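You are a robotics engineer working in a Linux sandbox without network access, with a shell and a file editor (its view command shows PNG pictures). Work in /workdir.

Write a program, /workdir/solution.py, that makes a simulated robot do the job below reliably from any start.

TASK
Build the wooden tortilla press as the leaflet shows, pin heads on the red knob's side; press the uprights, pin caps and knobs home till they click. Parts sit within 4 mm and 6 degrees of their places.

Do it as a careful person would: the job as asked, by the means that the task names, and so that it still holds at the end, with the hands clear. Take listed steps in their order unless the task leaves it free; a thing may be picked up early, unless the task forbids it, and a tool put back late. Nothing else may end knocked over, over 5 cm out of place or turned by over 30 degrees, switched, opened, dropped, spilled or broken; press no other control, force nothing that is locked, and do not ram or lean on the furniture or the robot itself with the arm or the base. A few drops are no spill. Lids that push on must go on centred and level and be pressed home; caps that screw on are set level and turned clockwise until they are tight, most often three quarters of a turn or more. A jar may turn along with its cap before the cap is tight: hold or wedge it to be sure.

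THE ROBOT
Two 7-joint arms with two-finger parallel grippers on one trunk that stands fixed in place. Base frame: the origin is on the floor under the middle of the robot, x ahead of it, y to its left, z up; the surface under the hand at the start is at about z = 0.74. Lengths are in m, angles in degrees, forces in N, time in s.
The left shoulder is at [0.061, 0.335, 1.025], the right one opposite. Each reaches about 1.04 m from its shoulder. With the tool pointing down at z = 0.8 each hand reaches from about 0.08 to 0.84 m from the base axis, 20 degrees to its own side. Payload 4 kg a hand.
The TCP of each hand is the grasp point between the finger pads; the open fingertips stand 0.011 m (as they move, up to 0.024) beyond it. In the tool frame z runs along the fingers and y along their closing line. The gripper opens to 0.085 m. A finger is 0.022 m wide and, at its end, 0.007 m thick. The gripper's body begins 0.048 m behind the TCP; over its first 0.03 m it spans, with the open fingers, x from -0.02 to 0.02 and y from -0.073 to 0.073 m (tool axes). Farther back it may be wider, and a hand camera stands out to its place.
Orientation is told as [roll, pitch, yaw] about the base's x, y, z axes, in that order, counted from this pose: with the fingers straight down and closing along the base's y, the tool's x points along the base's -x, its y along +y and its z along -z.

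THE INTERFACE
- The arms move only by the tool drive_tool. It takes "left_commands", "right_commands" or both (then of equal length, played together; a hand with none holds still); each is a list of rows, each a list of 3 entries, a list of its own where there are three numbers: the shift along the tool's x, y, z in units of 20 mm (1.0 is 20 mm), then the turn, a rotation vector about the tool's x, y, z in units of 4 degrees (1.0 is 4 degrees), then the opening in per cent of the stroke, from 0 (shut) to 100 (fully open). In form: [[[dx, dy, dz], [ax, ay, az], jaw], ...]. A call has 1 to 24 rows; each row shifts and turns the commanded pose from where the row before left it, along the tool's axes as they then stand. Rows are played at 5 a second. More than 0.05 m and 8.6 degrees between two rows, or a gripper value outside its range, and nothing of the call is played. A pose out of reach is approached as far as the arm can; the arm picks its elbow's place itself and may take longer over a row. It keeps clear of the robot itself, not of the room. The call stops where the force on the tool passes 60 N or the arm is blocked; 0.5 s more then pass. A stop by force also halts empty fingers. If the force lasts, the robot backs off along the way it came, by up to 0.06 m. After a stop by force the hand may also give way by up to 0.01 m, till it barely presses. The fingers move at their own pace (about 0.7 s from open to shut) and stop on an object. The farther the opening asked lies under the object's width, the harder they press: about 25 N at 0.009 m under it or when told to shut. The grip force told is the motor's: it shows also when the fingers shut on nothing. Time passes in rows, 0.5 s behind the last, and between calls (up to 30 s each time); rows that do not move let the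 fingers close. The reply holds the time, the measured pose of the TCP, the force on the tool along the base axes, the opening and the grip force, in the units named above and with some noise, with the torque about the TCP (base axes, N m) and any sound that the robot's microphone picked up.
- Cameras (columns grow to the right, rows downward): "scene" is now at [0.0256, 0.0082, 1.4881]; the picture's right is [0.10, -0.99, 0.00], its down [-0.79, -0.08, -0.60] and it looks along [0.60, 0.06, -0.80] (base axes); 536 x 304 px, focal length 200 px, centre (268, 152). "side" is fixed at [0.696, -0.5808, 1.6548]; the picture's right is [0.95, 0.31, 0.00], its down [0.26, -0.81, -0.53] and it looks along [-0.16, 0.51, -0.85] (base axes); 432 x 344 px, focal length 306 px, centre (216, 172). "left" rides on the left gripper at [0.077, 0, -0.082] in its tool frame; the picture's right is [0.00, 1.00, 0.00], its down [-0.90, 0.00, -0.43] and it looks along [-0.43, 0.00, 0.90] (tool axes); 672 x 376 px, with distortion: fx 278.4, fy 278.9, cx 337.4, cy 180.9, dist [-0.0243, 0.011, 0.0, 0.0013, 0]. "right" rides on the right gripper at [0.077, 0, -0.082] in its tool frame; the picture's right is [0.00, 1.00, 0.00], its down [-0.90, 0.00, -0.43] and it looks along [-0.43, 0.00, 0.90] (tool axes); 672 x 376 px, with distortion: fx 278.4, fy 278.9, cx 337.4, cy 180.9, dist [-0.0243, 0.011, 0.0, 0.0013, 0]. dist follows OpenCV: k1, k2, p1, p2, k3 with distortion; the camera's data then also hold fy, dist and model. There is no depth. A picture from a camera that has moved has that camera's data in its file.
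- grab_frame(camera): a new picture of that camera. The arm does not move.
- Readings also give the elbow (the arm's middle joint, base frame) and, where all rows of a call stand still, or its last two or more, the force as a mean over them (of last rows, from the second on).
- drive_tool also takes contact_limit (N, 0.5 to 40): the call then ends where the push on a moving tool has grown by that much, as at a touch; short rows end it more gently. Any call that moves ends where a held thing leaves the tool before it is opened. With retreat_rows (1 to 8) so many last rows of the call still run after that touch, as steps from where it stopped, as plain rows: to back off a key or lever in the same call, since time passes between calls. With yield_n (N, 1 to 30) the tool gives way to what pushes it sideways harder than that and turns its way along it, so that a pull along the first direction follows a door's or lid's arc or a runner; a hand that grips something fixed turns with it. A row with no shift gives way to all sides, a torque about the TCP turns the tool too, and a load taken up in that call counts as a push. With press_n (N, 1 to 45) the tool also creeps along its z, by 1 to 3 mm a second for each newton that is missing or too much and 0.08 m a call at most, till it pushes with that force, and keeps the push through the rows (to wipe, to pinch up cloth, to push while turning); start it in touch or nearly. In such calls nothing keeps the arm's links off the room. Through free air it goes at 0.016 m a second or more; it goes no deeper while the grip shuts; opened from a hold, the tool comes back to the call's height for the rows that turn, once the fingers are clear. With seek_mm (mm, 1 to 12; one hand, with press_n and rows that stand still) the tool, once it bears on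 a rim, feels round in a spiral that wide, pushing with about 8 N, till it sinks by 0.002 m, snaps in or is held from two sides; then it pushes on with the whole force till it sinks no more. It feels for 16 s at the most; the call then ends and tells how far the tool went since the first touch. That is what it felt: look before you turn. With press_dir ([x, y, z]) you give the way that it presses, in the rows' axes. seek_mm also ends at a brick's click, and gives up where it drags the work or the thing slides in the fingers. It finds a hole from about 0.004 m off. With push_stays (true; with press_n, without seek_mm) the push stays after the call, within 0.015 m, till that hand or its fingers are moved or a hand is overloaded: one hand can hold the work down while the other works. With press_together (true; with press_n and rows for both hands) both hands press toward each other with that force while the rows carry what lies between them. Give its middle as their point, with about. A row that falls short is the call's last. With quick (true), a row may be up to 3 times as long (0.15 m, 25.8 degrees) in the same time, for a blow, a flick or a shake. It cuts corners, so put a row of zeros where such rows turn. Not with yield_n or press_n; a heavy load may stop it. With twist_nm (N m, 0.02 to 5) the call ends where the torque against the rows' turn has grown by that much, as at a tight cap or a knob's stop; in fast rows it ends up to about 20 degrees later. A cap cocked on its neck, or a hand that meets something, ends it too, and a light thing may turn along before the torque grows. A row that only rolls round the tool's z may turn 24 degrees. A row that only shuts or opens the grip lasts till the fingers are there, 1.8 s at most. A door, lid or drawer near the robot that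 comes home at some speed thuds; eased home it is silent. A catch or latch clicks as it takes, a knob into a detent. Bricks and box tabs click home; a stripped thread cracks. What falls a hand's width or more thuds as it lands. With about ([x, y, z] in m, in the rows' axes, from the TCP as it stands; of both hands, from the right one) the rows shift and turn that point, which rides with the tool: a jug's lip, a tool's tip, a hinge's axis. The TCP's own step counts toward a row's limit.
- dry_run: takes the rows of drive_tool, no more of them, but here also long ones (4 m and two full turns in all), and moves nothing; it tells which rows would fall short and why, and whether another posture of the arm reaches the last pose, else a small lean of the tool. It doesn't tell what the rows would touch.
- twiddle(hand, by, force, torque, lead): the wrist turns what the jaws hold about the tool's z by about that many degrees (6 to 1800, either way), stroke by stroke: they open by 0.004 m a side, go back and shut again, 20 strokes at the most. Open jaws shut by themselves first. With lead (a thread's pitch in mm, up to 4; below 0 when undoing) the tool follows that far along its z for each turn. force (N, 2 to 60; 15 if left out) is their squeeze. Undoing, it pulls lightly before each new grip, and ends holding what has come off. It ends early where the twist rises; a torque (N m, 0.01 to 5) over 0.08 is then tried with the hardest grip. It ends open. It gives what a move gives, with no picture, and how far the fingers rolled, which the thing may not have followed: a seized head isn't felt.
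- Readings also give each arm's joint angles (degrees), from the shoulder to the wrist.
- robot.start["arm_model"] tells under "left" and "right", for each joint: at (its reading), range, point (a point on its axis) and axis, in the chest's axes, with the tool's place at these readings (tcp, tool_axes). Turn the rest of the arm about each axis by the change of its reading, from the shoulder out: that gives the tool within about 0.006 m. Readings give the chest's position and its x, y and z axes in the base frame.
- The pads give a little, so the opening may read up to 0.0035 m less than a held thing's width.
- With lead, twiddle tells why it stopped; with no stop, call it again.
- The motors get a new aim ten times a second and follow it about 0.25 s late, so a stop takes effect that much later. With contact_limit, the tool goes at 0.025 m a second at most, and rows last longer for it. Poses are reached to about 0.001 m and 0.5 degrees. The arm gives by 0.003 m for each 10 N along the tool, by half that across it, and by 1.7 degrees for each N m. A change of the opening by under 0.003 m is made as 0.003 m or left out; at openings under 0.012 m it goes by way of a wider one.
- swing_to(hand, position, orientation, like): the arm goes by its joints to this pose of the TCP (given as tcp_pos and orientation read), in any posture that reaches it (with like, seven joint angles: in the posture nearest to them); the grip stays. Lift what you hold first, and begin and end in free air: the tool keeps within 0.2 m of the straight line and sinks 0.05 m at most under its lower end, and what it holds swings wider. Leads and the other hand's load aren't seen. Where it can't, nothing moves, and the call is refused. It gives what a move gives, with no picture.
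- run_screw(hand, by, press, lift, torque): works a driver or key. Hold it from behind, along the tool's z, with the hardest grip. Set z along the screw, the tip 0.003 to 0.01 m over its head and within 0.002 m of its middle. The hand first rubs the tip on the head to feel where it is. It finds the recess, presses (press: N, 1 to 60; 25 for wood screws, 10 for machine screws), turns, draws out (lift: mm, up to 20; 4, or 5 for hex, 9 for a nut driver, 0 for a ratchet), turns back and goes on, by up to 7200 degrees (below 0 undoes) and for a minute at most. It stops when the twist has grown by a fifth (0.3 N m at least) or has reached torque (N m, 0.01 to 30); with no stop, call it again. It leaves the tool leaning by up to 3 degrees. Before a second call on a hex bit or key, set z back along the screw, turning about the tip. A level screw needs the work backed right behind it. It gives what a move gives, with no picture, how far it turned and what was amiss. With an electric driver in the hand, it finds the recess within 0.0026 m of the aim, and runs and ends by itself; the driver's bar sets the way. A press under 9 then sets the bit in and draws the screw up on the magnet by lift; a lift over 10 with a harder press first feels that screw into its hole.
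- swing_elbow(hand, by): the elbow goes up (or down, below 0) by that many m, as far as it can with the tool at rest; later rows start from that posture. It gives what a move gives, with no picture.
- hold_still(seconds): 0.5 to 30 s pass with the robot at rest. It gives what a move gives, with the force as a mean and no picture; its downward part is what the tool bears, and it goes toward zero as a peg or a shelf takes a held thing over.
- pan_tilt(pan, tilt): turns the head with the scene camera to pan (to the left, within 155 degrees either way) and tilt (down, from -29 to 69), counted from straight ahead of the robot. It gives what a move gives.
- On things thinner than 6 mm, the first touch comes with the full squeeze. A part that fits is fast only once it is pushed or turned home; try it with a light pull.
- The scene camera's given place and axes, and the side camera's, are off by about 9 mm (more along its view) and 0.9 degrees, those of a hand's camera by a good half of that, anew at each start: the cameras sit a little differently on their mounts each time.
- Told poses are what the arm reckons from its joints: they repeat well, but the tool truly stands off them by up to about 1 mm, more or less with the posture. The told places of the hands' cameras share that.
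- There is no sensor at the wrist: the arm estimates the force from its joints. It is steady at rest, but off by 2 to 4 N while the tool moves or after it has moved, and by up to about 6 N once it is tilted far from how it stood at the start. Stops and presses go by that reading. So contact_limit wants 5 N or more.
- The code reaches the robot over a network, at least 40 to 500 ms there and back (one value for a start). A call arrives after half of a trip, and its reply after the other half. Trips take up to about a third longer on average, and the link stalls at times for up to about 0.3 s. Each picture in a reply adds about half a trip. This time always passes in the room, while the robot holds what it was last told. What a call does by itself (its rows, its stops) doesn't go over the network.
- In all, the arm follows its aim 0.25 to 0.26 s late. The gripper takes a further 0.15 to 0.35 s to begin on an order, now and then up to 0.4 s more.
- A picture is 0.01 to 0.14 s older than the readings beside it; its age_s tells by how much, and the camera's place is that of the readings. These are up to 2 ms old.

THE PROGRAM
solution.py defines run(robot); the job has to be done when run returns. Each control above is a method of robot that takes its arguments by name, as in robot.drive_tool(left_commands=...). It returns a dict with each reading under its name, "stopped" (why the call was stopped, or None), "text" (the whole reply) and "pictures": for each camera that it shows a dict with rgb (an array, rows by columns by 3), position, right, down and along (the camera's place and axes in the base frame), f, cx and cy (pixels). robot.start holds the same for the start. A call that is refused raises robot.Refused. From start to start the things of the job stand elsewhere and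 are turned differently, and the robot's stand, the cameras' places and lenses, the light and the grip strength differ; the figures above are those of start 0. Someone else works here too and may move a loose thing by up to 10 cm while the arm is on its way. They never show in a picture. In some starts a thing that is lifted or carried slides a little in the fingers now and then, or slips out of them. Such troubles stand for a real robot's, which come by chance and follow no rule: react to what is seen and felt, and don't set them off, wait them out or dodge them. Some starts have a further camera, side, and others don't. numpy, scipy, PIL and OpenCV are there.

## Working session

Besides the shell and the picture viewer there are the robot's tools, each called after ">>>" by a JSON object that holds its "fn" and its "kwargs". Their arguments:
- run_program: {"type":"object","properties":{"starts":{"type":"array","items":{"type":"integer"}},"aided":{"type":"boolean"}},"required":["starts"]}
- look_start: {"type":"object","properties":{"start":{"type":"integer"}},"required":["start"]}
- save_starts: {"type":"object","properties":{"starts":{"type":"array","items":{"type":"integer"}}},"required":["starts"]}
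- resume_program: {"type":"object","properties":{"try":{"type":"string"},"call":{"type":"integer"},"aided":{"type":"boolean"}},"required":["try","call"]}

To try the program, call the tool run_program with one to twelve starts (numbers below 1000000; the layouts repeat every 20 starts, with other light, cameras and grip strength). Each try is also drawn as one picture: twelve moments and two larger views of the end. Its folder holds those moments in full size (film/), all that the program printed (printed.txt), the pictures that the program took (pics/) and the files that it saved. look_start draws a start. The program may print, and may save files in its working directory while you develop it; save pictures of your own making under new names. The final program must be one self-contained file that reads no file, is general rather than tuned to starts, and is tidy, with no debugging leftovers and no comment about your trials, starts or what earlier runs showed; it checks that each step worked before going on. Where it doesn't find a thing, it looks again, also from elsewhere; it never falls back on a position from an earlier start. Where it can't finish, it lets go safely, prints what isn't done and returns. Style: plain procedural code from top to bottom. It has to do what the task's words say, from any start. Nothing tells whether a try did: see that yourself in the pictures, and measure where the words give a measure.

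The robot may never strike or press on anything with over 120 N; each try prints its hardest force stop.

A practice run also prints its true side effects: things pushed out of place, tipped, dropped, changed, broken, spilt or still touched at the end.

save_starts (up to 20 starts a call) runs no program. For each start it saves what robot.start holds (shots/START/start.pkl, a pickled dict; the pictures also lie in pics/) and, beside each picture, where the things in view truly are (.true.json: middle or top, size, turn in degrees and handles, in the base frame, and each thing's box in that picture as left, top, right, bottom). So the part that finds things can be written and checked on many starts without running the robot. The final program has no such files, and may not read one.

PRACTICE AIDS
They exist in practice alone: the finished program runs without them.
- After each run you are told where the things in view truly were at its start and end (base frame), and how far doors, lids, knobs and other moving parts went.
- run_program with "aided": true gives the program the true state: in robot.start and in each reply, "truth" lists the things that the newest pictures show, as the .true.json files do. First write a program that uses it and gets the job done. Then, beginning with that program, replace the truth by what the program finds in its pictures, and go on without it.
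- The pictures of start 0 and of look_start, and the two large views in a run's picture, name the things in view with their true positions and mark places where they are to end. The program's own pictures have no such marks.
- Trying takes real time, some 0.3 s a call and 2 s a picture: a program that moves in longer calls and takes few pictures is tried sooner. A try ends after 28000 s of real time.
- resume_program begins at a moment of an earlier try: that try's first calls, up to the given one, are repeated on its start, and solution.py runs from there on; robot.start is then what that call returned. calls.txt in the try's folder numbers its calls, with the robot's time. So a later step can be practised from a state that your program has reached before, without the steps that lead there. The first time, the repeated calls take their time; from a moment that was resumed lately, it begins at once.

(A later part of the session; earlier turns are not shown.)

```bash
cd /workdir; sed -n 1,330p p5_c_task.py
```

```text
# ---------------------------------------------------------------- taking, laying down and sliding

ARM_GIVE = 0.0005     # m for each N
MOST_TROUBLES = 9     # in a row
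PECKS = 0.0012 * np.array([(0, 0), (1, 0), (-1, 0), (0, 1), (0, -1), (2, 0), (-2, 0), (0, 0)])


def actual_grasp(hand):
    return {**NOW[hand + " grasp"], "pose": inv(HELD[hand][1])}


def bounds(view, name, pose):
    pixels = project(view, carry(pose, shape(name)["corners"]))[0]
    return np.array([pixels.min(0), pixels.max(0)])


def check_grip(hand, view):
    """Finds out from the picture how the part sits in the fingers now, where enough of it shows."""
    (name, grip), here = HELD[hand], view["tools"][hand]
    check_hold(hand)
    quality, pose = refit(name, [view], world(), [here @ grip], freedom((0.001, 0.0006, 0.001), (0.6, 1.5, 0.6), here[:3, :3]))
    dbg("grip", name, quality, *grip_change(here, grip, pose))
    if quality < 0.55:
        starts = [here @ shift(x, 0, z) @ turn(EY, angle) @ grip
                  for x, z in [(0, 0)] + list(circle(0.006, 6)) for angle in (-12, 0, 12)]
        better, slid = refit(name, [view], world(), starts, freedom((0.003, 0.0003, 0.003), (1, 6, 1), here[:3, :3]))
        dbg("grip again", name, better, *grip_change(here, grip, slid), np.abs(bounds(view, name, slid) - bounds(view, name, pose)).max())
        if better > max(SEEN, quality + 0.15) and np.abs(bounds(view, name, slid) - bounds(view, name, pose)).max() > 3:
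            quality, pose = better, slid
    if quality > 0.25:
        HELD[hand] = name, inv(here) @ pose


def open_up(hand):
    """Opens the empty fingers as far as there is room, out of the camera's way."""
    maps = ground()
    set_jaws(hand, next((wide for wide in (STROKE, 0.06, 0.04) if np.isfinite(crowding(maps, tool(hand)[None], wide)[0])), gap(hand)))


def sight(hand, name=None, free=ON_TABLE):
    """Takes a picture, and corrects from it the poses of what the hand holds and of the named part."""
    view = snap(hand)
    if hand in HELD:
        check_grip(hand, view)
    need(name is None or confirm(name, [view], free=free, least=0.3), f"the {name} isn't where it was")
    dbg("sight", view["id"], truth_of(name), truth_of(HELD.get(hand, [None])[0]))
    return view


def feel(hand, goal, limit=7):
    """Moves gently to the goal or to the first touch; tells how far short it stopped."""
    slide(hand, goal, 0.005, contact_limit=limit)
    return apart(tool(hand), goal)[0]


def rise(hand, by=HOVER):
    slide(hand, within_reach(hand, moved(tool(hand), by * EZ), 0, 0.73), 0.02)


def close_on(choice, onward=()):
    """Brings the hand down around the part and shuts it; returns the tool's pose in the part's frame."""
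    name, hand = choice["name"], choice["hand"]
    dbg("take", name, hand, "cost", choice["cost"], "lean", lean_of(choice["grasp"]["pose"]), lean_of(choice["tool"]), "open", choice["opening"], choice.get("layover") is not None)
    offset = inv(PARTS[name]) @ choice["tool"]
    park(OTHER[hand])
    need(go(hand, [moved(choice["tool"], HOVER * EZ), choice["tool"], *onward]), f"the {hand} arm can't get to the {name}")
    set_jaws(hand, choice["opening"])
    sight(hand, name)
    goal = PARTS[name] @ offset
    settle(hand, moved(goal, 0.035 * EZ))
    need(feel(hand, goal) < 0.0025, f"the fingers met something beside the {name}")
    settle(hand, goal)
    set_jaws(hand, 0)
    NOW[hand + " grasp"] = choice["grasp"]
    dbg("shut", gap(hand), NOW[hand + "_gripper_force"], F(hand))
    need(holds_on(hand), f"the fingers missed the {name}")
    return offset


def take(choice):
    name, hand = choice["name"], choice["hand"]
    NOW["choice"] = choice
    HELD[hand] = name, inv(close_on(choice))
    NOW[hand + " origin"] = PARTS.pop(name)
    rise(hand)
    NOW[hand + " lifted"] = tool(hand)
    sight(hand)


def release(hand, opening, back=(0, 0, 0)):
    """Opens the fingers, draws them back by the shift and takes them up; returns the part's name."""
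    name, grip = HELD.pop(hand)
    note(name, tool(hand) @ grip)
    set_jaws(hand, opening)
    if np.any(back):
        slide(hand, moved(tool(hand), back), 0.01)
    rise(hand)
    return name


def lay_down(hand, first=()):
    """Lays the held part down in the first of these poses that the hand can manage; else on any free place,
    or back where it came from. Where the fingers stand out under it, it is let go just over the place."""
    park(OTHER[hand])
    name, maps = load(hand), ground(load(hand))
    places = layovers(name, maps)
    for pose, drop in [(p, 0) for p in [*first, *places, NOW[hand + " origin"]]] + [(p, z) for z in (0.004, 0.009) for p in places]:
        (cost,), ((goal,),), (opening,) = at_rest(hand, name, [actual_grasp(hand)], moved(pose, drop * EZ), RELEASE_ROOM, maps)
        resting = goal @ HELD[hand][1]
        if np.isfinite(cost) and go(hand, [moved(goal, 0.03 * EZ), goal], maps):
            check_grip(hand, snap(hand))
            feel(hand, moved(resting @ inv(HELD[hand][1]), -0.0005 * EZ), 5)
            release(hand, opening)
            note(name, moved(resting, -drop * EZ))
            sight(hand, name)
            return
    need(False, f"there is no place to lay the {name} down")


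def push_direction(hand, direction):
    return list(tool(hand)[:3, :3].T @ direction)


def reach_for(name, face, most, by=(0, 0, 0), hands=HANDS):
    """Takes the fingertips of one of the hands over a face of the part, looks at it once more and shuts them.
    Returns the hand and its pose on the face, in the part's frame."""
    maps = ground()
    options = [(cost, hand, pose) for hand in hands for pose, cost in zip(*pokes(hand, face, maps, most, by))]
    for _, hand, pose in sorted(options, key=lambda o: o[0])[:24:2]:
        if OTHER[hand] in hands:
            park(OTHER[hand])
        near = moved(pose, 0.015 * face[:3, 2])
        if go(hand, [moved(near, 0.03 * EZ), near, moved(pose, by)], maps):
            dbg("poke", name, hand, lean_of(pose), _)
            offset = inv(PARTS[name]) @ pose
            open_up(hand)
            sight(hand, *(("base", ON_BASE) if name in BUILT else (name,)))
            set_jaws(hand, 0)
            return hand, offset
    need(False, f"no hand can get to the {name}")


def top_of(name):
    spot = carry(PARTS[name], EZ * PIN_HEAD / 2) if name in PIN_SHAFT else middle_of(name)
    return frame(at=np.append(spot[:2], height_at(heights({name: PARTS[name]}), spot)))


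def touch_top(name, most, by=(0, 0, 0)):
    """Sets the shut fingertips of a hand on top of the part; returns the hand."""
    hand, offset = reach_for(name, top_of(name), most, by)
    slide(hand, moved(PARTS[name] @ offset, 0.01 * EZ))
    need(feel(hand, moved(PARTS[name] @ offset, -0.005 * EZ), 5) < 0.01, f"the fingers met something above the {name}")
    return hand


def follow_up(hand, name, by):
    """Lifts the hand from a part that it slid, and looks where the part is now."""
    rise(hand, 0.07)
    note(name, moved(PARTS[name], by))
    open_up(hand)
    starts = [moved(PARTS[name], -share * by) for share in (0, 0.1, 0.2, 0.35)]
    need(confirm(name, [snap(hand)], starts, ON_TABLE, 0.6), f"the {name} didn't slide as it should")


def drag(name, by):
    """Slides a light part over the table, with the shut fingertips pressed on its top."""
    dbg("drag", name, by)
    hand = touch_top(name, 45, by)
    press = {"press_n": 8, "press_dir": push_direction(hand, -EZ)}
    drive(hand, [], rest=3, **press)
    slide(hand, moved(tool(hand), by), 0.005, **press)
    follow_up(hand, name, by)


def draw_base_near():
    """If the base's far end is hard to reach, pulls the base nearer by a pair of its mortises or by an upright."""
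    far = carry(PARTS["base"], shape("base")["corners"])[:, 0].max()
    ways = [np.array([-x, y, 0]) for x in np.arange(far - 0.67, 0.025, -0.015) for y in (0, 0.012, -0.012, 0.03, -0.03)]
    ways = clear_slides("base", ways) if far > 0.72 and not HELD else []
    handles = ["base"] + [name for name in HOME if kind(name) in ("cheek", "post")] if ways else []
    choice = min((easiest(name, ((0.0018, 0),) if name == "base" else PICK_ROOM) for name in handles),
                 key=lambda c: c["cost"], default={"cost": np.inf})
    if np.isfinite(choice["cost"]):
        hand = choice["hand"]
        close_on(choice, [moved(choice["tool"], ways[0])])
        start = tool(hand)
        slide(hand, moved(start, ways[0]), 0.005, contact_limit=30)
        by = (tool(hand) - start)[:3, 3] * (1, 1, 0)
        dbg("pulled", ways[0], by, F(hand))
        set_jaws(hand, choice["opening"])
        follow_up(hand, "base", by)


def loose_parts():
    return [name for name in PARTS if name not in BUILT and name not in FLOORED]


def turn_up(choice):
    """Turns the lever up from its side: it is set on one edge, past its balance, and wiped over by the upper finger."""
    name, hand = choice["name"], choice["hand"]
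    up = np.sign(PARTS[name][2, 0])
    edge = np.array([-0.012 * up, 0, -0.013])
    take(choice)
    maps = ground(name)
    for pose in layovers(name, maps):
        tipped, back = pose @ frame(at=edge) @ turn(EY, -40 * up) @ frame(at=-edge), 0.035 * up * pose[:3, 0]
        (cost,), ((_, goal),), (opening,) = holds(hand, name, [actual_grasp(hand)], np.array([[moved(tipped, back), tipped]]), RELEASE_ROOM[:2], maps)
        if np.isfinite(cost) and go(hand, [moved(goal, 0.03 * EZ), goal, moved(goal, back)], maps):
            feel(hand, moved(goal, -0.0005 * EZ), 5)
            release(hand, opening, back)
            note(name, pose)
            sight(hand, name)
            return
    need(False, f"there is no room to turn the {name} up")


def set_aside(name):
    """Lays the part on a free place, if it can be grasped."""
    choice = easiest(name)
    if np.isfinite(choice["cost"]):
        take(choice)
        lay_down(choice["hand"])
    return np.isfinite(choice["cost"])


def unblock(name, goal):
    """Where no grasp serves: turns the lever up, lays elsewhere what lies close to the part or to its goal, or nudges the part."""
    choice = easiest(name)
    if name == "lever" and np.isfinite(choice["cost"]) and not choice["grasp"]["final"]:
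        return turn_up(choice)
    spots, near = (goal[None, :3, 3], 0.15) if np.isfinite(choice["cost"]) else (carry(PARTS[name], part_cloud(name)), 0.04)
    others = [(clearance(other, carry(inv(PARTS[other]), spots)).min(), other) for other in loose_parts() if other != name]
    if not any(set_aside(other) for distance, other in sorted(others) if distance < near):
        ways = clear_slides(name, 0.04 * slide_ways(name))
        need(ways, f"the {name} can't be grasped")
        drag(name, ways[len(ways) // 2])


def on_base(name):
    """Whether the part lies on the base, or leans on it."""
    points = carry(inv(PARTS["base"]) @ PARTS[name], part_cloud(name))
    return ((np.abs(points) < shape("base")["size"] / 2)[:, :2].all(1) & (points[:, 2] > -0.003)).mean() > 0.1


def fetch(part, goal, extra):
    """Gets a part of this kind into a hand, gripped so that it can go to its goal."""
    for _ in range(6):
        names = [name for name in loose_parts() if kind(name) == part]
        need(names, f"no {part} is found")
        choice = min((plan(name, goal, extra) for name in names), key=lambda o: (o["cost"] - 9 * on_base(o["name"]), o["pick"]))
        (cost, by), name = min((best_slide(name), name) for name in names) if choice["pick"] > 2.5 else ((np.inf, None), None)
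        if cost + 2 < choice["pick"]:
            drag(name, np.array(by))
        elif np.isinf(choice["cost"]):
            unblock(choice["name"], goal)
        else:
            take(choice)
            if choice["layover"] is None:
                return
            lay_down(choice["hand"], [choice["layover"]])
    need(False, f"no good grip on a {part} is found")


# ---------------------------------------------------------------- the steps of the leaflet

def step(part, seat, host="base"):
    return {"part": part, "seat": seat, "host": host}


PIN_STEPS = {"long pin": step("long pin", shift(CHEEK_X + 0.009, SLOT_Y, CHEEK_HOLE) @ turn(EY, 90)),
             "short pin": step("short pin", shift(POST_X + 0.009, -SLOT_Y, POST_HOLE) @ turn(EY, 90))}


def pair(part, x, y):
    """The steps for two uprights, the farther one first."""
    return [step(part, shift(side * x, y, 0)) for side in sorted((1, -1), key=lambda s: -s * PARTS["base"][0, 0])]


def leaflet_steps():
    return (pair("cheek", CHEEK_X, SLOT_Y)
            + [step("plate", np.eye(4)),
               PIN_STEPS["long pin"],
               step("cap", shift(0, 0, -2 * CHEEK_X - 0.018) @ turn(EY, 180), "long pin"),
               step("red knob", frame(at=PLATE_PEG), "plate")]
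            + pair("post", POST_X, -SLOT_Y)
            + [step("lever", shift(0, -SLOT_Y, POST_HOLE)),
               PIN_STEPS["short pin"],
               step("cap", shift(0, 0, -2 * POST_X - 0.018) @ turn(EY, 180), "short pin"),
               step("green knob", frame(at=LEVER_PEG), "lever")])


def goal_of(job):
    return PARTS[job["host"]] @ job["seat"]


def bring(job):
    """Takes the held part over its place. Returns the hand, and notes in the job the part's turn about its axis,
    how far short of home the fingers must stop, and their opening for letting go."""
    hand, = HELD
    park(OTHER[hand])
    name, maps = load(hand), ground(load(hand))
    (cost,), ((waiting, inmost),), (opening,) = at_goal(hand, name, [actual_grasp(hand)], goal_of(job), maps)
    dbg("bring", name, cost, opening, lean_of(waiting))
    need(np.isfinite(cost), f"the {name} can't go to its place in this grip")
    off = inv(goal_of(job)) @ inmost @ HELD[hand][1]
    job.update(spin=frame(off[:3, :3]), short=off[2, 3], opening=opening)
    hover = moved(waiting, 0.025 * EZ)
    vantages = [hover]
    if name == "plate":     # it hides the base from straight above
        vantages = [moved(hover, PARTS["base"][:3, :3] @ (x, 0.015, 0)) for x in (0.1, -0.1)]
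        vantages = [moved(pose, EZ * max(0, 0.02 - headroom(maps[-1], pose[None] @ HELD[hand][1], part_cloud(name))[0]))
                    for pose in sorted(vantages, key=lambda pose: np.linalg.norm(pose[:3, 3] - ARM[hand]["shoulder"]))]
    need(any(go(hand, [pose, hover, waiting, inmost], maps) for pose in vantages),
         f"the {hand} arm can't get to the place of the {name}")
    return hand


def tool_for(hand, job, out):
    """The tool's pose when the held part stands so far out from its place."""
    return goal_of(job) @ shift(0, 0, out) @ job["spin"] @ inv(HELD[hand][1])


def line_up(hand, job):
    """Sets the held part just before its place, by two pictures of both."""
    out = travel(load(hand))
    sight(hand, "base", ON_BASE)
    settle(hand, moved(tool_for(hand, job, out + 0.005), 0.02 * EZ))
    settle(hand, tool_for(hand, job, out + 0.005))
```

```bash
cd /workdir; sed -n 330,620p p5_c_task.py; cat dbg.py main.py main_lever.py main_drop.py
```

```text
    settle(hand, tool_for(hand, job, out + 0.005))
    view = sight(hand)
    need(confirm("base", [view], free=FINE, least=0.4), "the base isn't where it was")
    if job["host"] in ("plate", "lever"):
        confirm(job["host"], [view], free=freedom((0.001, 0.0003, 0.0003), (0, 0, 0.3), PARTS["base"][:3, :3]))
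    settle(hand, tool_for(hand, job, out + 0.003))


def short_of_home(name, job):
    """How far the part stands out from its place, how far it is off to the side, and by how many degrees it is askew."""
    off = inv(goal_of(job)) @ world()[name]
    if name in ("plate", "lever"):
        hole = np.array([0, SLOT_Y, CHEEK_HOLE]) * (name == "plate")
        return off[2, 3], np.linalg.norm((carry(off, hole) - hole)[:2]), apart(off, np.eye(4))[1]
    return off[2, 3], np.linalg.norm(off[:2, 3]), np.degrees(np.arccos(min(off[2, 2], 1)))


def press(hand, direction, push, **options):
    drive(hand, [], rest=8, press_n=push, press_dir=push_direction(hand, direction), **options)


def get_in(hand, job):
    """Slides the held part into its place as far as the fingers may go. Where it catches on the rim, it is tried
    a little to the sides, first along the camera's line of sight, and at last in a spiral.
    It is drawn out again unless it went in, with the base still in its place."""
    name, inward, aside = load(hand), -goal_of(job)[:3, 2], np.zeros(3)
    across = unit(np.cross(inward, goal_of(job)[:3, 3] - (tool(hand) @ MOUNT[hand])[:3, 3]))
    for attempt, peck in enumerate(PECKS):
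        if attempt and short_of_home(name, job)[0] > 0.7 * travel(name):
            aside = peck @ [np.cross(across, inward), across]
            settle(hand, moved(tool_for(hand, job, travel(name) + 0.003), aside))
        feel(hand, moved(tool_for(hand, job, job["short"] - 0.001), aside))
        dbg("felt", rel(job, hand), F(hand))
        check_hold(hand)
        if short_of_home(name, job)[0] >= job["short"] + 0.004:
            press(hand, inward, 10, **({"seek_mm": 4} if attempt == len(PECKS) - 1 else {}))
            dbg("pressed", rel(job, hand), F(hand))
        out = short_of_home(name, job)[0]
        if out < job["short"] + 0.004:
            break
    quality = refit("base", [snap(hand)], world(), [PARTS["base"]], FINE)[0]
    dbg("base check", name, quality)
    if out > job["short"] + 0.004 or quality < 0.25:
        slide(hand, moved(tool(hand), -inward * max(0.0, travel(name) + 0.005 - out)), 0.01)
        need(False, f"the {name} doesn't go into its place")


def leave(hand, job):
    """Lets go of the part in its place, and looks how it sits there; returns its name."""
    outward = goal_of(job)[:3, 2]
    name = release(hand, job["opening"], outward * min(travel(load(hand)) + 0.005 - job["short"], 0.03) * (outward[2] < 0.5))
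    BUILT[name] = inv(PARTS["base"]) @ PARTS[name]
    look_over(hand, name, job)
    return name


def seated(name, job, out=0.0):
    """The part's pose when it is true to its place, but stands so far out."""
    off = inv(goal_of(job)) @ PARTS[name]
    yaw = np.degrees(np.arctan2(off[1, 0], off[0, 0]))
    return goal_of(job) @ shift(0, 0, out) @ turn(EZ, yaw if kind(name) in ROUND else 180 * round(yaw / 180))


def look_over(hand, name, job):
    """Finds out from a picture how the part sits in its place."""
    open_up(hand)
    left_at = PARTS[name]
    note(name, seated(name, job, max(short_of_home(name, job)[0], 0) * (name not in ("plate", "lever"))))
    view = sight(hand, "base", ON_BASE)
    free = freedom((0.002, 0.002, 0.0003 if name in ("plate", "lever") else 0.002), (0.3, 0.3, 1.5), PARTS[name][:3, :3])
    need(confirm(name, [view], [PARTS[name], left_at], free, 0.33), f"the {name} isn't in its place")
    dbg("sits", name, rel(job, None, name), truth_of(name))


def plug(job, name):
    """An upright or a knob: set in its place and pressed till it clicks."""
    NOW["clicked"] = False
    if name is None:
        hand = bring(job)
        line_up(hand, job)
        get_in(hand, job)
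        press(hand, -EZ, 36)
        dbg("pressed home", rel(job, hand), F(hand))
        name = leave(hand, job)
    if not NOW["clicked"]:
        hand = touch_top(name, 30)
        press(hand, -EZ, 44)
        rise(hand)
        note(name, seated(name, job))
        look_over(hand, name, job)
    return name


def lay_in(job, name):
    """The plate or the lever: laid between its uprights, with its hole in line with theirs."""
    if name is None:
        hand = bring(job)
        line_up(hand, job)
        get_in(hand, job)
        name = leave(hand, job)
    return name


def end_face(name):
    """The outer end of a pin's head or of a cap."""
    return PARTS[name] @ shift(0, 0, shape(name)["corners"][:, 2].max())


def push_end(name, job, hands=HANDS):
    """Pushes a pin or a cap gently towards home with the shut fingertips, and stays there; returns the hand."""
    hand, offset = reach_for(name, end_face(name), 90, hands=hands)
    slide(hand, moved(PARTS[name] @ shift(0, 0, 0.015) @ offset, 0.01 * EZ))
    settle(hand, PARTS[name] @ shift(0, 0, 0.006) @ offset)
    feel(hand, seated(name, job, -0.001) @ offset)
    note(name, seated(name, job, (inv(goal_of(job)) @ tool(hand) @ inv(offset))[2, 3]))
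    dbg("pushed", rel(job, None, name), F(hand))
    return hand


def leave_end(hand, name):
    slide(hand, moved(tool(hand), 0.01 * PARTS[name][:3, 2]))
    rise(hand)


def run_through(job, name):
    """A pin: led through the holes, then pushed up to its head."""
    if name is None:
        hand = bring(job)
        line_up(hand, job)
        get_in(hand, job)
        name = leave(hand, job)
    hand = push_end(name, job)
    leave_end(hand, name)
    look_over(hand, name, job)
    return name


def shift_both(shifts):
    count = int(max(np.linalg.norm(by) for by in shifts.values()) / 0.002) + 2
    act("drive_tool", **{hand + "_commands": [[list(tool(hand)[:3, :3].T @ by / count / 0.02), [0, 0, 0], jaw(hand)]] * count
                         + still_rows(hand, 2) for hand, by in shifts.items()})


def squeeze(hand, inward):
    """Presses both hands towards each other, ever harder, till a click is heard; then eases them off together."""
    resting = {h: force(h) for h in HANDS}
    sunk = {h: np.zeros(3) for h in HANDS}
    for push in (14, 22, 29, 36, 42, 46, 46):
        shifts = {h: ARM_GIVE * (force(h) - resting[h] + push * inward * (1 if h == hand else -1)) for h in HANDS}
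        shift_both(shifts)
        sunk = {h: sunk[h] + shifts[h] for h in HANDS}
        dbg("squeeze", push, *[(F(h), (sunk[h] * 1000).round(1), tool(h)[:3, 3]) for h in HANDS])
        if NOW["clicked"] or NOW["stopped"]:
            break
    shift_both({h: -sunk[h] for h in HANDS})
    dbg("eased", *[(F(h), tool(h)[:3, 3]) for h in HANDS])


def cap_pin(job, name):
    """A cap: pushed on the pin's end till it clicks, while the other hand backs the pin's head."""
    NOW["clicked"], host = False, job["host"]
    if name is None:
        hand = bring(job)
        push_end(host, PIN_STEPS[host], [OTHER[hand]])
        line_up(hand, job)
        get_in(hand, job)
        squeeze(hand, -goal_of(job)[:3, 2])
        leave_end(OTHER[hand], host)
        name = leave(hand, job)
    if not NOW["clicked"]:
        hand = OTHER[push_end(host, PIN_STEPS[host])]
        push_end(name, job, [hand])
        squeeze(hand, -goal_of(job)[:3, 2])
        leave_end(OTHER[hand], host)
        leave_end(hand, name)
        look_over(hand, name, job)
    return name


METHODS = {"cheek": plug, "post": plug, "red knob": plug, "green knob": plug, "plate": lay_in, "lever": lay_in,
           "long pin": run_through, "short pin": run_through, "cap": cap_pin}


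def occupant(job):
    """The part that already stands in the step's place, home or not."""
    for name in [name for name in PARTS if kind(name) == job["part"] and name not in HOME]:
        out, aside, askew = short_of_home(name, job)
        if name in ("plate", "lever"):
            if abs(out) < 0.003 and aside < 0.0018 and askew < 2:
                return name
        elif -0.003 < out < travel(name) - 0.004 and aside < 0.004 and askew < 8:
            return name
    return None


def carry_out(job):
    need(job["host"] in PARTS, f"the {job['host']} isn't found")
    for hand in list(HELD):
        if (kind(load(hand)) != job["part"] or occupant(job)
                or np.isinf(at_goal(hand, load(hand), [actual_grasp(hand)], goal_of(job), ground(load(hand)))[0][0])):
            lay_down(hand)
    draw_base_near()
    name = occupant(job)
    for other in [other for other in BUILT if other not in HOME]:
        del BUILT[other]
    if name is not None:
        BUILT[name] = inv(PARTS["base"]) @ PARTS[name]
    elif not HELD:
        for other in [other for other in loose_parts() if kind(other) != job["part"] and on_base(other)]:
            set_aside(other)
        extra = dict.fromkeys(HANDS, 0.0)
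        for hand in HANDS if job["part"] == "cap" else ():
            crossed = ARM[hand]["side"] * goal_of(job)[1, 2] < -0.4
            extra[hand] = min(pokes(OTHER[hand], end_face(job["host"]), ground())[1], default=np.inf) + 10 * crossed
        fetch(job["part"], goal_of(job), extra)
    name = METHODS[job["part"]](job, name)
    need(occupant(job) == name and short_of_home(name, job)[0] < 0.003, f"the {name} isn't fully in its place")
    if name not in ("plate", "lever"):
        note(name, seated(name, job))
    HOME.append(name)


# ---------------------------------------------------------------- the whole job

def clear_hands():
    """Lifts both hands from the work; fingers that hold no known part open first."""
    for hand in HANDS:
        if hand in HELD and not holds_on(hand):
            LOST[load(hand)] = tool(hand) @ HELD[hand][1]
            del HELD[hand]
        if tool(hand)[2, 3] < TABLE["z"] + 0.16:
            if hand not in HELD and gap(hand) > 0.004 and NOW[hand + "_gripper_force"] > 5:
                set_jaws(hand, gap(hand) + 0.008)
            rise(hand, 0.03 if hand in HELD else 0.07)


def recover(troubles):
    """Makes ready for a new attempt after so many troubles in a row. A part that nothing holds in its place yet is
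    doubted, and the one that gave trouble is looked at anew."""
    if HOME and HOME[-1] in ("plate", "lever", *PIN_SHAFT) and len(BUILT) == len(HOME):
        HOME.pop()
    clear_hands()
    for hand in list(HELD):
        take_stock(0.03 * (troubles % 3 - 1))
        if troubles % 3:
            return
        lay_down(hand)
    if FAILED and FAILED[-1]["name"] not in BUILT:
        forget(FAILED[-1]["name"])
    take_stock(0.03 * (troubles % 3 - 1))


def stand_down():
    """Lays down what the hands still hold, and takes them away from the work."""
    clear_hands()
    for hand in list(HELD):
        lay_down(hand)
    for hand in HANDS:
        park(hand)


def run(robot):
    NOW.update(robot.start, robot=robot)
    load_arms(robot.start)
    steps, furthest, troubles, shaken = [], 0, 0, False
    dbg(dev_start(robot, steps))
    while len(HOME) < max(len(steps), 1) and troubles < MOST_TROUBLES:
        try:
            if not steps:
                get_bearings(0.03 * ((troubles + 1) % 3 - 1))
                steps = leaflet_steps()
            elif shaken:
                recover(troubles)
            dbg("STEP", len(HOME), steps[len(HOME)]["part"])
            checkpoint("step", steps=steps)
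            carry_out(steps[len(HOME)])
            shaken = False
        except (RuntimeError, robot.Refused) as trouble:
            print("Trouble:", trouble)
            dbg("TROUBLE", trouble)
            troubles, shaken = troubles + 1, True
            FAILED.extend(filter(None, [NOW.pop("choice", None)]))
        if len(HOME) > furthest:
            furthest, troubles = len(HOME), 0
            FAILED.clear()
    try:
        stand_down()
    except (RuntimeError, robot.Refused) as trouble:
        print("Trouble:", trouble)
    left = [job["part"] for job in steps[len(HOME):]] if steps else ["everything"]
    print("Not done: " + ", ".join(left) if left else "The press is built.")


import pickle as _pk, time as _time
_snap0, _act0 = snap, act
_LOGF = open("log.txt", "a")
np.set_printoptions(precision=4, suppress=True, linewidth=200)
_LOG = {"n": 0, "calls": 0, "tag": ""}
def dbg(*a):
    print("[%d %.0fs/%.0f]" % (_LOG["calls"], NOW.get("clock", 0), _time.process_time()), *[np.round(x, 4) if isinstance(x, (np.ndarray, float)) else x for x in a], file=_LOGF, flush=True)
def act(control, **arguments):
    _LOG["calls"] += 1
    try:
        r = _act0(control, **arguments)
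    except Exception as e:
        dbg("REFUSED", control, str(e)[:200]); raise
    extra = [l for l in r["text"].split("\n") if not l.startswith(("left_", "right_", "clock", "chest", "head pan", "stops so far", "left joints", "right joints", "truth"))]
    if control != "grab_frame" and (extra or control == "swing_to"): dbg("  ", control, {k: v for k, v in arguments.items() if "commands" not in k and k not in ("like", "position", "orientation", "press_dir")}, extra)
    return r
_dry0 = passes_dry_run
def passes_dry_run(hand, path):
    _LOG["calls"] += 1
    ok = _dry0(hand, path)
    if not ok: dbg("dry run failed", hand, path[-1][:3, 3])
    return ok
def snap(hand):
    v = _snap0(hand)
    pic = dict(NOW["pictures"][hand]); pic["rgb"] = cv2.imencode(".png", np.asarray(pic["rgb"]))[1]
    _pk.dump(dict(pic=pic, hand=hand, r={k: x for k, x in NOW.items() if k not in ("pictures", "robot", "text", "arm_model")}, parts=dict(PARTS), held=dict(HELD), built=dict(BUILT), mount=dict(MOUNT), table=dict(TABLE), call=_LOG["calls"]),
             open("v%03d_%s%s.pkl" % (_LOG["n"], hand, _LOG["tag"]), "wb"))
    v["id"] = _LOG["n"]; _LOG["n"] += 1
    return v
_NAMES={'tortilla press base':'base','press plate':'plate','press lever':'lever','hinge cheek':'cheek','lever post':'post','long pin':'long pin','short pin':'short pin','pin cap':'cap','small red knob':'red knob','large green knob':'green knob','socket block':'block','parts board':'board','leaflet':'leaflet'}
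def truth_poses(things):
    P={}
    for t in things:
        if t['name'] not in _NAMES: continue
        k=_NAMES[t['name']]; n=k
        if k in('cheek','post','cap'): n=k+(' 2' if k+' 1' in P else ' 1')
        R=turn(EZ,t['yaw'])
        if k in('cheek','post') and t['tilt']>45: R=R@turn(EY,90)
        P[n]=frame(at=t['centre'])@R@frame(at=-MODELS[k]['middle'])
    return P

def truth_err(tag=""):
    if "truth" not in NOW: return
    out=[]
    for t in NOW["truth"]:
        k=_NAMES.get(t["name"])
        W=world(); c=[(np.linalg.norm(carry(W[n],shape(n)["middle"])-t["centre"]),n) for n in W if kind(n)==k]
        if c:
            n=min(c)[1]; out.append("%s %s"%(n,((carry(W[n],shape(n)["middle"])-t["centre"])*1000).round(1)))
    dbg("est-truth",tag,"; ".join(out))
def F(h): return np.round(NOW[h+"_force"],1)
def lean_of(p): return round(float(np.degrees(np.arccos(np.clip(-p[2,2],-1,1)))))
def grip_change(here,grip,pose):
    a=inv(here)@pose; d=a@inv(grip)
    return ((d[:3,3])*1000).round(1), np.degrees(rotvec(d[:3,:3])).round(1)
def truth_of(n):
    if n is None or "truth" not in NOW: return ""
    W=world(); m=carry(W[n],shape(n)["middle"])
    c=[t for t in NOW["truth"] if _NAMES.get(t["name"])==kind(n)]
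    if not c: return n+" unseen"
    t=min(c,key=lambda t:np.linalg.norm(m-t["centre"]))
    return "%s err %s tilt %d/%d"%(n,((m-t["centre"])*1000).round(1),np.degrees(np.arccos(np.clip(W[n][2,2],-1,1))),t["tilt"])
def checkpoint(tag,**more):
    _pk.dump(dict(LOST=LOST,HOME=HOME,PARTS=PARTS,HELD=HELD,BUILT=BUILT,TABLE=TABLE,MOUNT=MOUNT,GREEN=GREEN,ARM=ARM,NOW={k:v for k,v in NOW.items() if k.endswith((" jaw"," grasp"," lifted"," origin"))},calls=_LOG["calls"],n=_LOG["n"],more=more),open("ck%04d.pkl"%_LOG["calls"],"wb")); dbg("CHECKPOINT",tag)
def restore(robot):
    import base64; d=_pk.loads(base64.b64decode(_CK))
    NOW.update(robot.start,robot=robot)
    for k in "PARTS HELD BUILT TABLE MOUNT GREEN ARM NOW".split(): globals()[k].update(d[k])
    HOME.extend(d["HOME"]); LOST.update(d.get("LOST",{}))
    _LOG["calls"]=d["calls"]; _LOG["n"]=d["n"]; return d["more"]
def rel(job,hand,name=None):
    p=inv(goal_of(job))@world()[name or HELD[hand][0]]
    return "%s %s"%((p[:3,3]*1000).round(1),np.degrees(rotvec(p[:3,:3])).round(1) if kind(name or HELD[hand][0]) in("plate","lever") else np.degrees(p[:2,2]).round(1))
def dev_start(robot, steps):
    if "_CK" in globals(): steps += restore(robot)["steps"]
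    return "start"
MOST_TROUBLES = 4
def run(robot):
    NOW.update(robot.start, robot=robot); load_arms(robot.start)
    get_bearings(0)
    for roll in (70, -70):
        try:
            ch = easiest("lever"); hand = ch["hand"]; take(ch); P = world()["lever"]
            for z in (0, .02, .04):
                Q = moved(P @ turn(EY, roll) @ inv(HELD[hand][1]), z * EZ)
                if go(hand, [Q]): break
            del HELD[hand]; set_jaws(hand, 0.04); slide(hand, tool(hand) @ shift(0, 0, -0.05)); rise(hand)
            take_stock(0); checkpoint("side"); dbg("LEVER", PARTS["lever"][2, :3], truth_of("lever"))
            if abs(PARTS["lever"][2, 0]) > 0.7:
                if np.isinf(easiest("lever")["cost"]): drag("lever", np.array(best_slide("lever")[1]))
                unblock("lever", PARTS["base"]); dbg("LEVER after", PARTS["lever"][2, :3], truth_of("lever"))
        except RuntimeError as e:
            dbg("TROUBLE", e); clear_hands(); take_stock(0); dbg("LEVER then", PARTS["lever"][2, :3], truth_of("lever"))
MOST_TROUBLES = 5
_gb = get_bearings
def get_bearings(o):
    _gb(o)
    rng = np.random.default_rng(int(abs(PARTS["base"][0, 3]) * 1e6))
    names = [rng.choice(c) for c in (["cap 1", "cap 2"], ["long pin", "short pin"], ["red knob", "green knob"], ["cap 1", "cap 2", "post 1", "post 2", "cheek 1", "lever", "plate"])]
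    for k, name in enumerate(map(str, names)):
        if name not in PARTS: continue
        maps, grasps = ground(name), GRASPS[kind(name)]
        opts = []
        for hand in HANDS:
            c, stops, op = at_rest(hand, name, grasps, PARTS[name], PICK_ROOM, maps); c = c + rng.uniform(0, 1, len(c)); j = c.argmin()
            opts.append({"cost": c[j], "name": name, "hand": hand, "grasp": grasps[j], "tool": stops[j, 0], "opening": op[j]})
        ch = min(opts, key=lambda c: c["cost"]); hand = ch["hand"]
        if not np.isfinite(ch["cost"]): continue
        try:
            take(ch)
            for _ in range(6):
                P = tool(hand); a = rng.uniform(0, 6.3); big = name in ("lever", "plate")
                Q = twisted(P, np.array([*rng.uniform(-1, 1, 2) * (0.03 if big else 0.08), rng.uniform(0.02, 0.08), *np.array([np.cos(a), np.sin(a), 0]) * rng.uniform(0, 0.15 if big else 0.9)]), P[:3, 3])
                if Q[2, 2] < -0.4 and go(hand, [Q]): break
            del HELD[hand]; set_jaws(hand, STROKE); dbg("DROPPED", name)
            if k % 2: take_stock(0); truth_err()
        except RuntimeError as e:
            dbg("TROUBLE in sabotage", e); clear_hands(); take_stock(0)
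    dbg("missing", [n for g in SMALL_PARTS + (["plate", "lever"],) for n in g if n not in PARTS])
```

```bash
cd /workdir; cat p1_geom.py p2_fit.py
```

```text
"""Builds the wooden tortilla press in the order of its leaflet.

Every part has a small model of convex solids. Colour finds the parts in the hand cameras'
pictures, the models' edges place them exactly, and a height map of the table tells which
grasps and paths are free. Poses are 4 x 4 matrices in the base frame; lengths are in m.
"""
import cv2
import numpy as np
from scipy.spatial import ConvexHull
from scipy.spatial.transform import Rotation

HANDS = ("left", "right")
OTHER = {"left": "right", "right": "left"}
EX, EY, EZ = np.eye(3)
STROKE = 0.085
TOOL_DOWN = np.diag([-1.0, 1.0, -1.0])


# ---------------------------------------------------------------- poses

def unit(v):
    return v / np.maximum(np.linalg.norm(v, axis=-1, keepdims=True), 1e-12)


def frame(rotation=None, at=(0, 0, 0)):
    pose = np.eye(4)
    pose[:3, 3] = at
    if rotation is not None:
        pose[:3, :3] = rotation
    return pose


def shift(x, y, z):
    return frame(at=(x, y, z))


def turn(axis, degrees):
    return frame(Rotation.from_rotvec(np.radians(degrees) * unit(np.asarray(axis, float))).as_matrix())


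def moved(pose, by):
    return frame(at=by) @ pose


def inv(pose):
    return np.linalg.inv(pose)


def carry(pose, points):
    return points @ pose[:3, :3].T + pose[:3, 3]


def rotvec(rotation):
    return Rotation.from_matrix(rotation).as_rotvec()


def apart(a, b):
    """Distance (m) and angle (degrees) between two poses."""
    return np.linalg.norm(a[:3, 3] - b[:3, 3]), np.degrees(np.linalg.norm(rotvec(a[:3, :3].T @ b[:3, :3])))


def twisted(pose, twist, about):
    rotation = Rotation.from_rotvec(twist[3:]).as_matrix()
    return frame(rotation, about + twist[:3] - rotation @ about) @ pose


# ---------------------------------------------------------------- shapes

def box(x, y, z):
    return np.array([[a, b, c] for a in x for b in y for c in z], float)


def circle(radius, count=24):
    angles = np.arange(count) * 2 * np.pi / count
    return radius * np.column_stack([np.cos(angles), np.sin(angles)])


def lathe(*profile):
    """Points of a body turned about z, from (radius, z) pairs."""
    return np.vstack([np.column_stack([circle(r), np.full(24, z)]) for r, z in profile])


def slab(half, outline):
    """Points of an outline in (y, z), drawn out along x."""
    return np.array([[x, y, z] for x in (-half, half) for y, z in outline])


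def solid(points):
    hull = ConvexHull(points)
    edges = []
    for i, neighbours in enumerate(hull.neighbors):
        for k, j in enumerate(neighbours):
            if j > i and hull.equations[i, :3] @ hull.equations[j, :3] < 0.9999:
                a, b = points[np.delete(hull.simplices[i], k)]
                edges.append([a, b, hull.equations[i, :3], hull.equations[j, :3]])
    corners = points[hull.vertices]
    middle = (corners.min(0) + corners.max(0)) / 2
    return {"planes": np.unique(np.round(hull.equations, 6), axis=0), "corners": corners, "edges": edges,
            "faces": points[hull.simplices], "middle": middle,
            "radius": np.linalg.norm(corners - middle, axis=1).max()}


def mark(loop, normal):
    """Edges of an outline that lies in a face, such as the rim of a hole."""
    return [[a, b, normal, normal] for a, b in zip(loop, np.roll(loop, 1, axis=0))]


def slot(x, y, half=(0.0063, 0.0123)):
    return mark(np.array([[x + a * half[0], y + b * half[1], 0] for a, b in ((-1, -1), (1, -1), (1, 1), (-1, 1))]), EZ)


def bore(half, y, z):
    rim = circle(SINK_RADIUS, 16) + (y, z)
    return [e for s in (-1, 1) for e in mark(np.column_stack([np.full(16, s * half), rim]), s * EX)]


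def skin(solids, spacing):
    """Points spread over the surface of the solids."""
    points = []
    for body in solids:
        for face in body["faces"]:
            a, b, c = np.roll(face, -np.argmin([np.linalg.norm(face[i - 1] - face[i - 2]) for i in range(3)]), axis=0)
            s = np.linspace(0, 1, int(max(np.linalg.norm(b - a), np.linalg.norm(c - a)) / spacing * 1.5) + 2)
            t = np.linspace(0, 1, int(np.linalg.norm(c - b) / spacing * 1.5) + 2)
            points.append((a + s[:, None, None] * (b - a + t[None, :, None] * (c - b))).reshape(-1, 3))
    points = np.vstack(points)
    cells = np.round(points / spacing)
    order = np.argsort(-np.abs(points - points.mean(0)).sum(1))
    kept = points[order][np.unique(cells[order], axis=0, return_index=True)[1]]
    return np.vstack([kept] + [body["corners"] for body in solids])


def model(colour, bodies, marks=(), spacing=0.002):
    """A part: its solids, and sample points along every edge that a picture may show."""
    solids = [solid(points) for points in bodies]
    samples = []
    for a, b, n1, n2 in [e for body in solids for e in body["edges"]] + list(marks):
        length = np.linalg.norm(b - a)
        count = max(1, int(round(length / (spacing if length > 0.03 else 0.002))))
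        samples += [[a + (b - a) * (k + 0.5) / count, (b - a) / length, n1, n2] for k in range(count)]
    at, along, n1, n2 = np.array(samples).transpose(1, 0, 2)
    bend = (n1 * n2).sum(1)
    corners = np.vstack([body["corners"] for body in solids])
    return {"colour": colour, "solids": solids, "corners": corners, "at": at, "along": along, "n1": n1, "n2": n2,
            "sharp": (bend < 0.6) | (bend > 0.99999), "middle": (corners.min(0) + corners.max(0)) / 2,
            "size": np.ptp(corners, axis=0)}


# ---------------------------------------------------------------- the kit

SINK_RADIUS = 0.0062
TENON = 0.018
CHEEK_X, POST_X, SLOT_Y = 0.034, 0.022, 0.110
CHEEK_HOLE, POST_HOLE = 0.020, 0.060
BASE_THICK, BLOCK_THICK, BOARD_THICK = 0.032, 0.028, 0.006
PLATE_PEG = np.array([0.057, -0.0575, 0.020])
LEVER_PEG = np.array([0.0, 0.228, 0.013])
PEG_HEIGHT = 0.012
PIN_HEAD = 0.014
PIN_SHAFT = {"long pin": 0.099, "short pin": 0.075}
CAP_HEIGHT = 0.016
SOCKET_X, SOCKET_Y = (-0.085, -0.028, 0.028, 0.085), 0.07


def upright(hole):
    arch = [(-0.018, 0), (0.018, 0)] + [(y, hole + z) for y, z in circle(0.018) if z > -1e-9]
    tenon = box((-0.006, 0.006), (-0.012, 0.012), (-TENON, 0.002))
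    return model("dark", [slab(0.009, arch), tenon], bore(0.009, 0, hole))


def stud(colour, height, bodies=(), marks=()):
    """A pin's head or its cap: a short cylinder with a flat, chamfered end."""
    end = (0.0095, height)
    return model(colour, [lathe((0.011, 0), (0.011, height - 0.0019), end), *bodies], [*mark(lathe(end), EZ), *marks])


def pin(shaft):
    step = 0.011 - shaft
    return stud("steel", PIN_HEAD, [lathe((0.005, 0.001), (0.005, step + 0.001), (0.004, step)),
                                    lathe((0.0036, step + 0.001), (0.0036, 0.002 - shaft), (0.002, -shaft))])


def knob(colour, *head):
    return model(colour, [lathe((0.011, 0), (0.011, head[0][1] + 0.001)), lathe(*head)], mark(lathe((0.0043, 0)), -EZ))


def peg(at):
    return lathe((0.004, -0.001), (0.004, PEG_HEIGHT)) + at


MODELS = {
    "base": model("wood", [box((-0.09, 0.09), (-0.14, 0.14), (-BASE_THICK, 0))],
                  [e for s in (-1, 1) for e in slot(s * CHEEK_X, SLOT_Y) + slot(s * POST_X, -SLOT_Y)], 0.005),
    "plate": model("wood", [box((-0.085, 0.085), (-0.085, 0.085), (0, 0.020)),
                            box((-0.012, 0.012), (-0.070, 0.074), (0.019, 0.047)),
                            slab(0.024, [(0.0665, 0.004), (0.0665, 0.036)] + list(circle(0.016) + (SLOT_Y, CHEEK_HOLE))),
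                            peg(PLATE_PEG)], bore(0.024, SLOT_Y, CHEEK_HOLE), 0.004),
    "lever": model("wood", [slab(0.012, [(0.250, -0.013), (0.250, 0.013)] + list(circle(0.013))), peg(LEVER_PEG)],
                   bore(0.012, 0, 0), 0.004),
    "cheek": upright(CHEEK_HOLE),
    "post": upright(POST_HOLE),
    "long pin": pin(PIN_SHAFT["long pin"]),
    "short pin": pin(PIN_SHAFT["short pin"]),
    "cap": stud("brass", CAP_HEIGHT, marks=mark(lathe((0.004, 0)), -EZ)),
    "red knob": knob("red", (0.0114, 0.015), (0.0138, 0.020), (0.0137, 0.022), (0.0124, 0.025), (0.0085, 0.0278)),
    "green knob": knob("green", (0.018, 0.0175), (0.021, 0.0212), (0.021, 0.0255), (0.0197, 0.030), (0.0105, 0.0358)),
    "block": model("pale", [box((-0.115, 0.115), (-0.105, 0.105), (-BLOCK_THICK, 0))],
                   [e for x in SOCKET_X for e in slot(x, SOCKET_Y, (0.0067, 0.0127))], 0.005),
    "board": model("white", [box((-0.135, 0.135), (-0.15, 0.15), (-BOARD_THICK, 0))], (), 0.008),
    "leaflet": model("white", [slab(0.21, [(0, 0), (0.135, 0.265), (0.193, 0)])], (), 0.01),
}


def kind(name):
    return name.rstrip(" 12")


def shape(name):
    return MODELS[kind(name)]


# ---------------------------------------------------------------- the gripper

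def tip_reach(gap):
    """How far the fingertips stand beyond the TCP at this opening."""
    return np.sqrt(0.0572 ** 2 - (gap / 2 - 0.0052) ** 2) - 0.0328


def finger_bodies(gap):
    half, tip, share = gap / 2, tip_reach(gap), gap / STROKE
    knuckle = (0.056 + 0.012 * share ** 0.8, -0.062 - 0.026 * share)
    links = [(half + 0.001, tip - 0.040), (half + 0.014, tip - 0.039), (half + 0.032, tip - 0.043),
             (half + 0.033, tip - 0.053), (0.006, -0.078), (0.035, -0.097)] + list(circle(0.007, 6) + knuckle)
    one = [box((-0.011, 0.011), (half, half + 0.007), (tip - 0.0375, tip)),
           slab(0.008, [(half + 0.006, tip - 0.004), (half + 0.012, tip - 0.006), (half + 0.014, tip - 0.040),
                        (half + 0.006, tip - 0.040)]),
           slab(0.0195, links)]
    return [points * (1, side, 1) for points in one for side in (1, -1)]


HAND_BODIES = [slab(0.0195, [(-0.02, -0.047), (0.02, -0.047), (-0.042, -0.08), (0.042, -0.08), (-0.04, -0.1), (0.04, -0.1)]),
               lathe((0.039, -0.096), (0.039, -0.16)),
               lathe((0.041, -0.16), (0.046, -0.35)),
               box((-0.058, -0.03), (-0.019, 0.019), (-0.12, -0.082)),
               np.array([[x, y, z] for y in (-0.016, 0.016) for x, z in
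                         ((0.066, -0.094), (0.091, -0.082), (0.102, -0.105), (0.077, -0.118), (0.036, -0.126))]),
               box((0.03, 0.088), (-0.046, 0.046), (-0.171, -0.142))]


# ---------------------------------------------------------------- pictures and edge fitting

CAMERA_AXES = np.array([[0, 1, 0], [-0.9026, 0, -0.4305], [-0.4305, 0, 0.9026]]).T
MOUNT = {hand: frame(CAMERA_AXES, (0.077, 0, -0.0811)) for hand in HANDS}
VIEW_SWAY = 0.0002
WIDE = 12       # pixels; edges that may be farther off than this are matched all together


def make_view(hand, picture, tools, gaps):
    """A picture without lens distortion, with the places of both hands when it was taken."""
    lens = np.array([[picture["f"], 0, picture["cx"]], [0, picture.get("fy", picture["f"]), picture["cy"]], [0, 0, 1]])
    height, width = picture["rgb"].shape[:2]
    maps = cv2.initUndistortRectifyMap(lens, np.array(picture.get("dist", np.zeros(5)), float), None, lens,
                                       (width, height), cv2.CV_32FC1)
    rgb = cv2.remap(np.asarray(picture["rgb"], np.float32), *maps, cv2.INTER_CUBIC, borderMode=cv2.BORDER_REPLICATE)
    rgb = np.clip(rgb, 0, 255)
    red, green, blue = np.moveaxis(cv2.GaussianBlur(rgb, (0, 0), 0.6), 2, 0) + 15
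    tones = np.dstack([np.sqrt((red + 2 * green + blue) / 400) * 2, 1.5 * np.log(red / green), 0.7 * np.log(blue / green)])
    return {"hand": hand, "lens": lens, "rgb": rgb, "tones": tones, "tools": tools, "gaps": gaps}


def camera(view):
    return view["tools"][view["hand"]] @ MOUNT[view["hand"]]


def project(view, points):
    """Pixels of points in the base frame, and the points in the camera's frame."""
    local = carry(inv(camera(view)), points)
    return (local / np.maximum(local[..., 2:], 0.005)) @ view["lens"][:2].T, local


def inside(view, pixels, border):
    height, width = view["rgb"].shape[:2]
    return ((pixels > border) & (pixels < (width - 1 - border, height - 1 - border))).all(-1)


def hand_solids(view):
    if "hands" not in view:
        view["hands"] = [(view["tools"][hand], solid(points)) for hand in HANDS
                         for points in finger_bodies(view["gaps"][hand]) + HAND_BODIES[:1 if hand == view["hand"] else None]]
    return view["hands"]


def hidden(points, eye, bodies, grow):
    """Which points lie behind one of the placed solids, when these are grown by so much."""
    result = np.zeros(len(points), bool)
    rays = unit(points - eye)
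    for pose, body in bodies:
        towards = carry(pose, body["middle"]) - eye
        near = np.flatnonzero(~result & (towards @ towards - (rays @ towards) ** 2 < (body["radius"] + abs(grow)) ** 2))
        if len(near):
            normals = body["planes"][:, :3] @ pose[:3, :3].T
            offsets = body["planes"][:, 3] - normals @ pose[:3, 3] - grow
            here, there = points[near] @ normals.T + offsets, eye @ normals.T + offsets
            cut = here / np.where(np.abs(here - there) < 1e-12, 1e-12, here - there)
            enter = np.where(here > 0, np.where(there > 0, np.inf, cut), 0).max(1)
            result[near] = enter < np.where((there > 0) & (here <= 0), cut, 1).min(1)
    return result


def placed_solids(poses, names):
    return [(poses[name], body) for name in names for body in shape(name)["solids"]]


def visible_edges(view, name, poses):
    """Indices of the part's edge samples that the view shows."""
    part, eye = shape(name), camera(view)[:3, 3]
    towards = unit(carry(inv(poses[name]), eye) - part["at"])
    one, two = (part["n1"] * towards).sum(1), (part["n2"] * towards).sum(1)
    outline, across = one * two < 0, np.abs((part["along"] * towards).sum(1)) < 0.93
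    index = np.flatnonzero(across & (outline | (part["sharp"] & (np.minimum(one, two) > 0.2))))
    points = carry(poses[name], part["at"][index])
    pixels, local = project(view, points)
    keep = inside(view, pixels, 5) & (local[:, 2] > 0.03)
    index, points = index[keep], points[keep]
    keep = ~hidden(points, eye, placed_solids(poses, [n for n in poses if n != "leaflet" or n == name]), -0.0003)
    index, points = index[keep], points[keep]
    return index[~hidden(points, eye, hand_solids(view), 0.0012)]


def match_edges(view, points, along, reach):
    """Looks across each edge for the picture's edge: its offset in pixels, its strength, and
    how that offset changes as the point moves."""
    pixels, local = project(view, points)
    tangent = unit(project(view, points + 0.0005 * along)[0] - pixels)
    normal = tangent @ [[0, 1], [-1, 0]]
    steps = np.arange(-reach - 1.5, reach + 1.51, 0.5)
    profile = 0
    for side in (-1, 0, 1):
        spots = pixels[:, None] + steps[:, None] * normal[:, None] + side * tangent[:, None]
        profile = profile + cv2.remap(view["tones"], spots.astype(np.float32), None, cv2.INTER_LINEAR,
                                      borderMode=cv2.BORDER_REPLICATE) / 3
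    slope = np.linalg.norm(profile[:, 4:] + profile[:, 3:-1] - profile[:, 1:-3] - profile[:, :-4], axis=2) / 3
    steps, before, here, after = steps[3:-3], slope[:, :-2], slope[:, 1:-1], slope[:, 2:]
    peaks = np.where((here >= before) & (here > after), here, 0)
    likely = np.exp(-(steps / reach) ** 2)
    if reach > WIDE:
        shifts = normal @ np.vstack([circle(radius, 6 * radius + 1) for radius in range(reach)]).T
        votes = np.take_along_axis(np.minimum(here, 0.12), np.round(2 * (shifts - steps[0])).astype(int), 1).sum(0)
        likely = np.exp(-((steps - shifts[:, votes.argmax(), None]) / 2.5) ** 2)
    best = np.arange(len(points)), np.argmax(peaks * likely, axis=1)
    fine = 0.25 * (before - after)[best] / np.minimum((before - 2 * here + after)[best], -1e-6)
    scaled = normal * np.diag(view["lens"])[:2] / local[:, 2:]
    change = np.column_stack([scaled, -(scaled * local[:, :2]).sum(1) / local[:, 2]]) @ camera(view)[:3, :3].T
    return steps[best[1]] + np.clip(fine, -0.5, 0.5), peaks[best], change


def freedom(shifts, degrees, axes=np.eye(3)):
    """The twists that a fit may use, each as large as its expected error."""
    twists = np.zeros((6, 6))
    twists[:3, :3], twists[3:, 3:] = axes * shifts, axes * np.radians(degrees)
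    return twists


def fit(views, poses, groups, reaches=(5, 4, 3, 2, 2, 1.5), mounts=None):
    """Moves each group of parts, given as (names, freedom), until its edges lie on those of the
    pictures. With mounts (a freedom), the cameras' seats on the hands are corrected too.
    Returns the new poses and, for each group, how many edge points were found and how many sought."""
    poses = dict(poses)
    size = 6 * len(groups) + 12 + 3 * len(views)
    total, shown = np.zeros(size), {}
    for step, reach in enumerate(reaches):
        system, pull = np.eye(size), -total
        found = np.zeros((len(groups), 2))
        pivots = [carry(poses[names[0]], shape(names[0])["middle"]) for names, _ in groups]
        for v, view in enumerate(views):
            lens_pose = camera(view)
            seat, sway = 6 * (len(groups) + HANDS.index(view["hand"])), 6 * len(groups) + 12 + 3 * v
            for g, (names, free) in enumerate(groups):
                for name in names:
                    if step % 2 == 0:
                        shown[v, name] = visible_edges(view, name, poses)
                    index = shown[v, name]
                    if len(index) == 0:
                        continue
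                    points = carry(poses[name], shape(name)["at"][index])
                    offset, strength, change = match_edges(view, points, shape(name)["along"][index] @ poses[name][:3, :3].T, reach)
                    rows = np.zeros((len(index), size))
                    rows[:, 6 * g:6 * g + 6] = np.hstack([change, np.cross(points - pivots[g], change)]) @ free
                    if mounts is not None:
                        local = change @ lens_pose[:3, :3]
                        rows[:, seat:seat + 6] = -np.hstack([local, np.cross(carry(inv(lens_pose), points), local)]) @ mounts
                    rows[:, sway:sway + 3] = change * VIEW_SWAY
                    offset = offset - rows[:, sway:sway + 3] @ total[sway:sway + 3]
                    weight = np.clip((strength - 0.015) / 0.06, 0, 1) / (1 + (offset / (0.3 * reach)) ** 2) / reach ** 2
                    system += rows.T @ (rows * weight[:, None])
                    pull = pull + rows.T @ (weight * offset)
                    found[g] += np.sum((strength > 0.03) & (np.abs(offset) < 1)), len(index)
        change = np.linalg.solve(system, pull)
        total += change
        for g, (names, free) in enumerate(groups):
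            for name in names:
                poses[name] = twisted(poses[name], free @ change[6 * g:6 * g + 6], pivots[g])
        for k, hand in enumerate(HANDS if mounts is not None else ()):
            seat = 6 * (len(groups) + k)
            MOUNT[hand] = MOUNT[hand] @ twisted(np.eye(4), mounts @ change[seat:seat + 6], np.zeros(3))
    return poses, found
```

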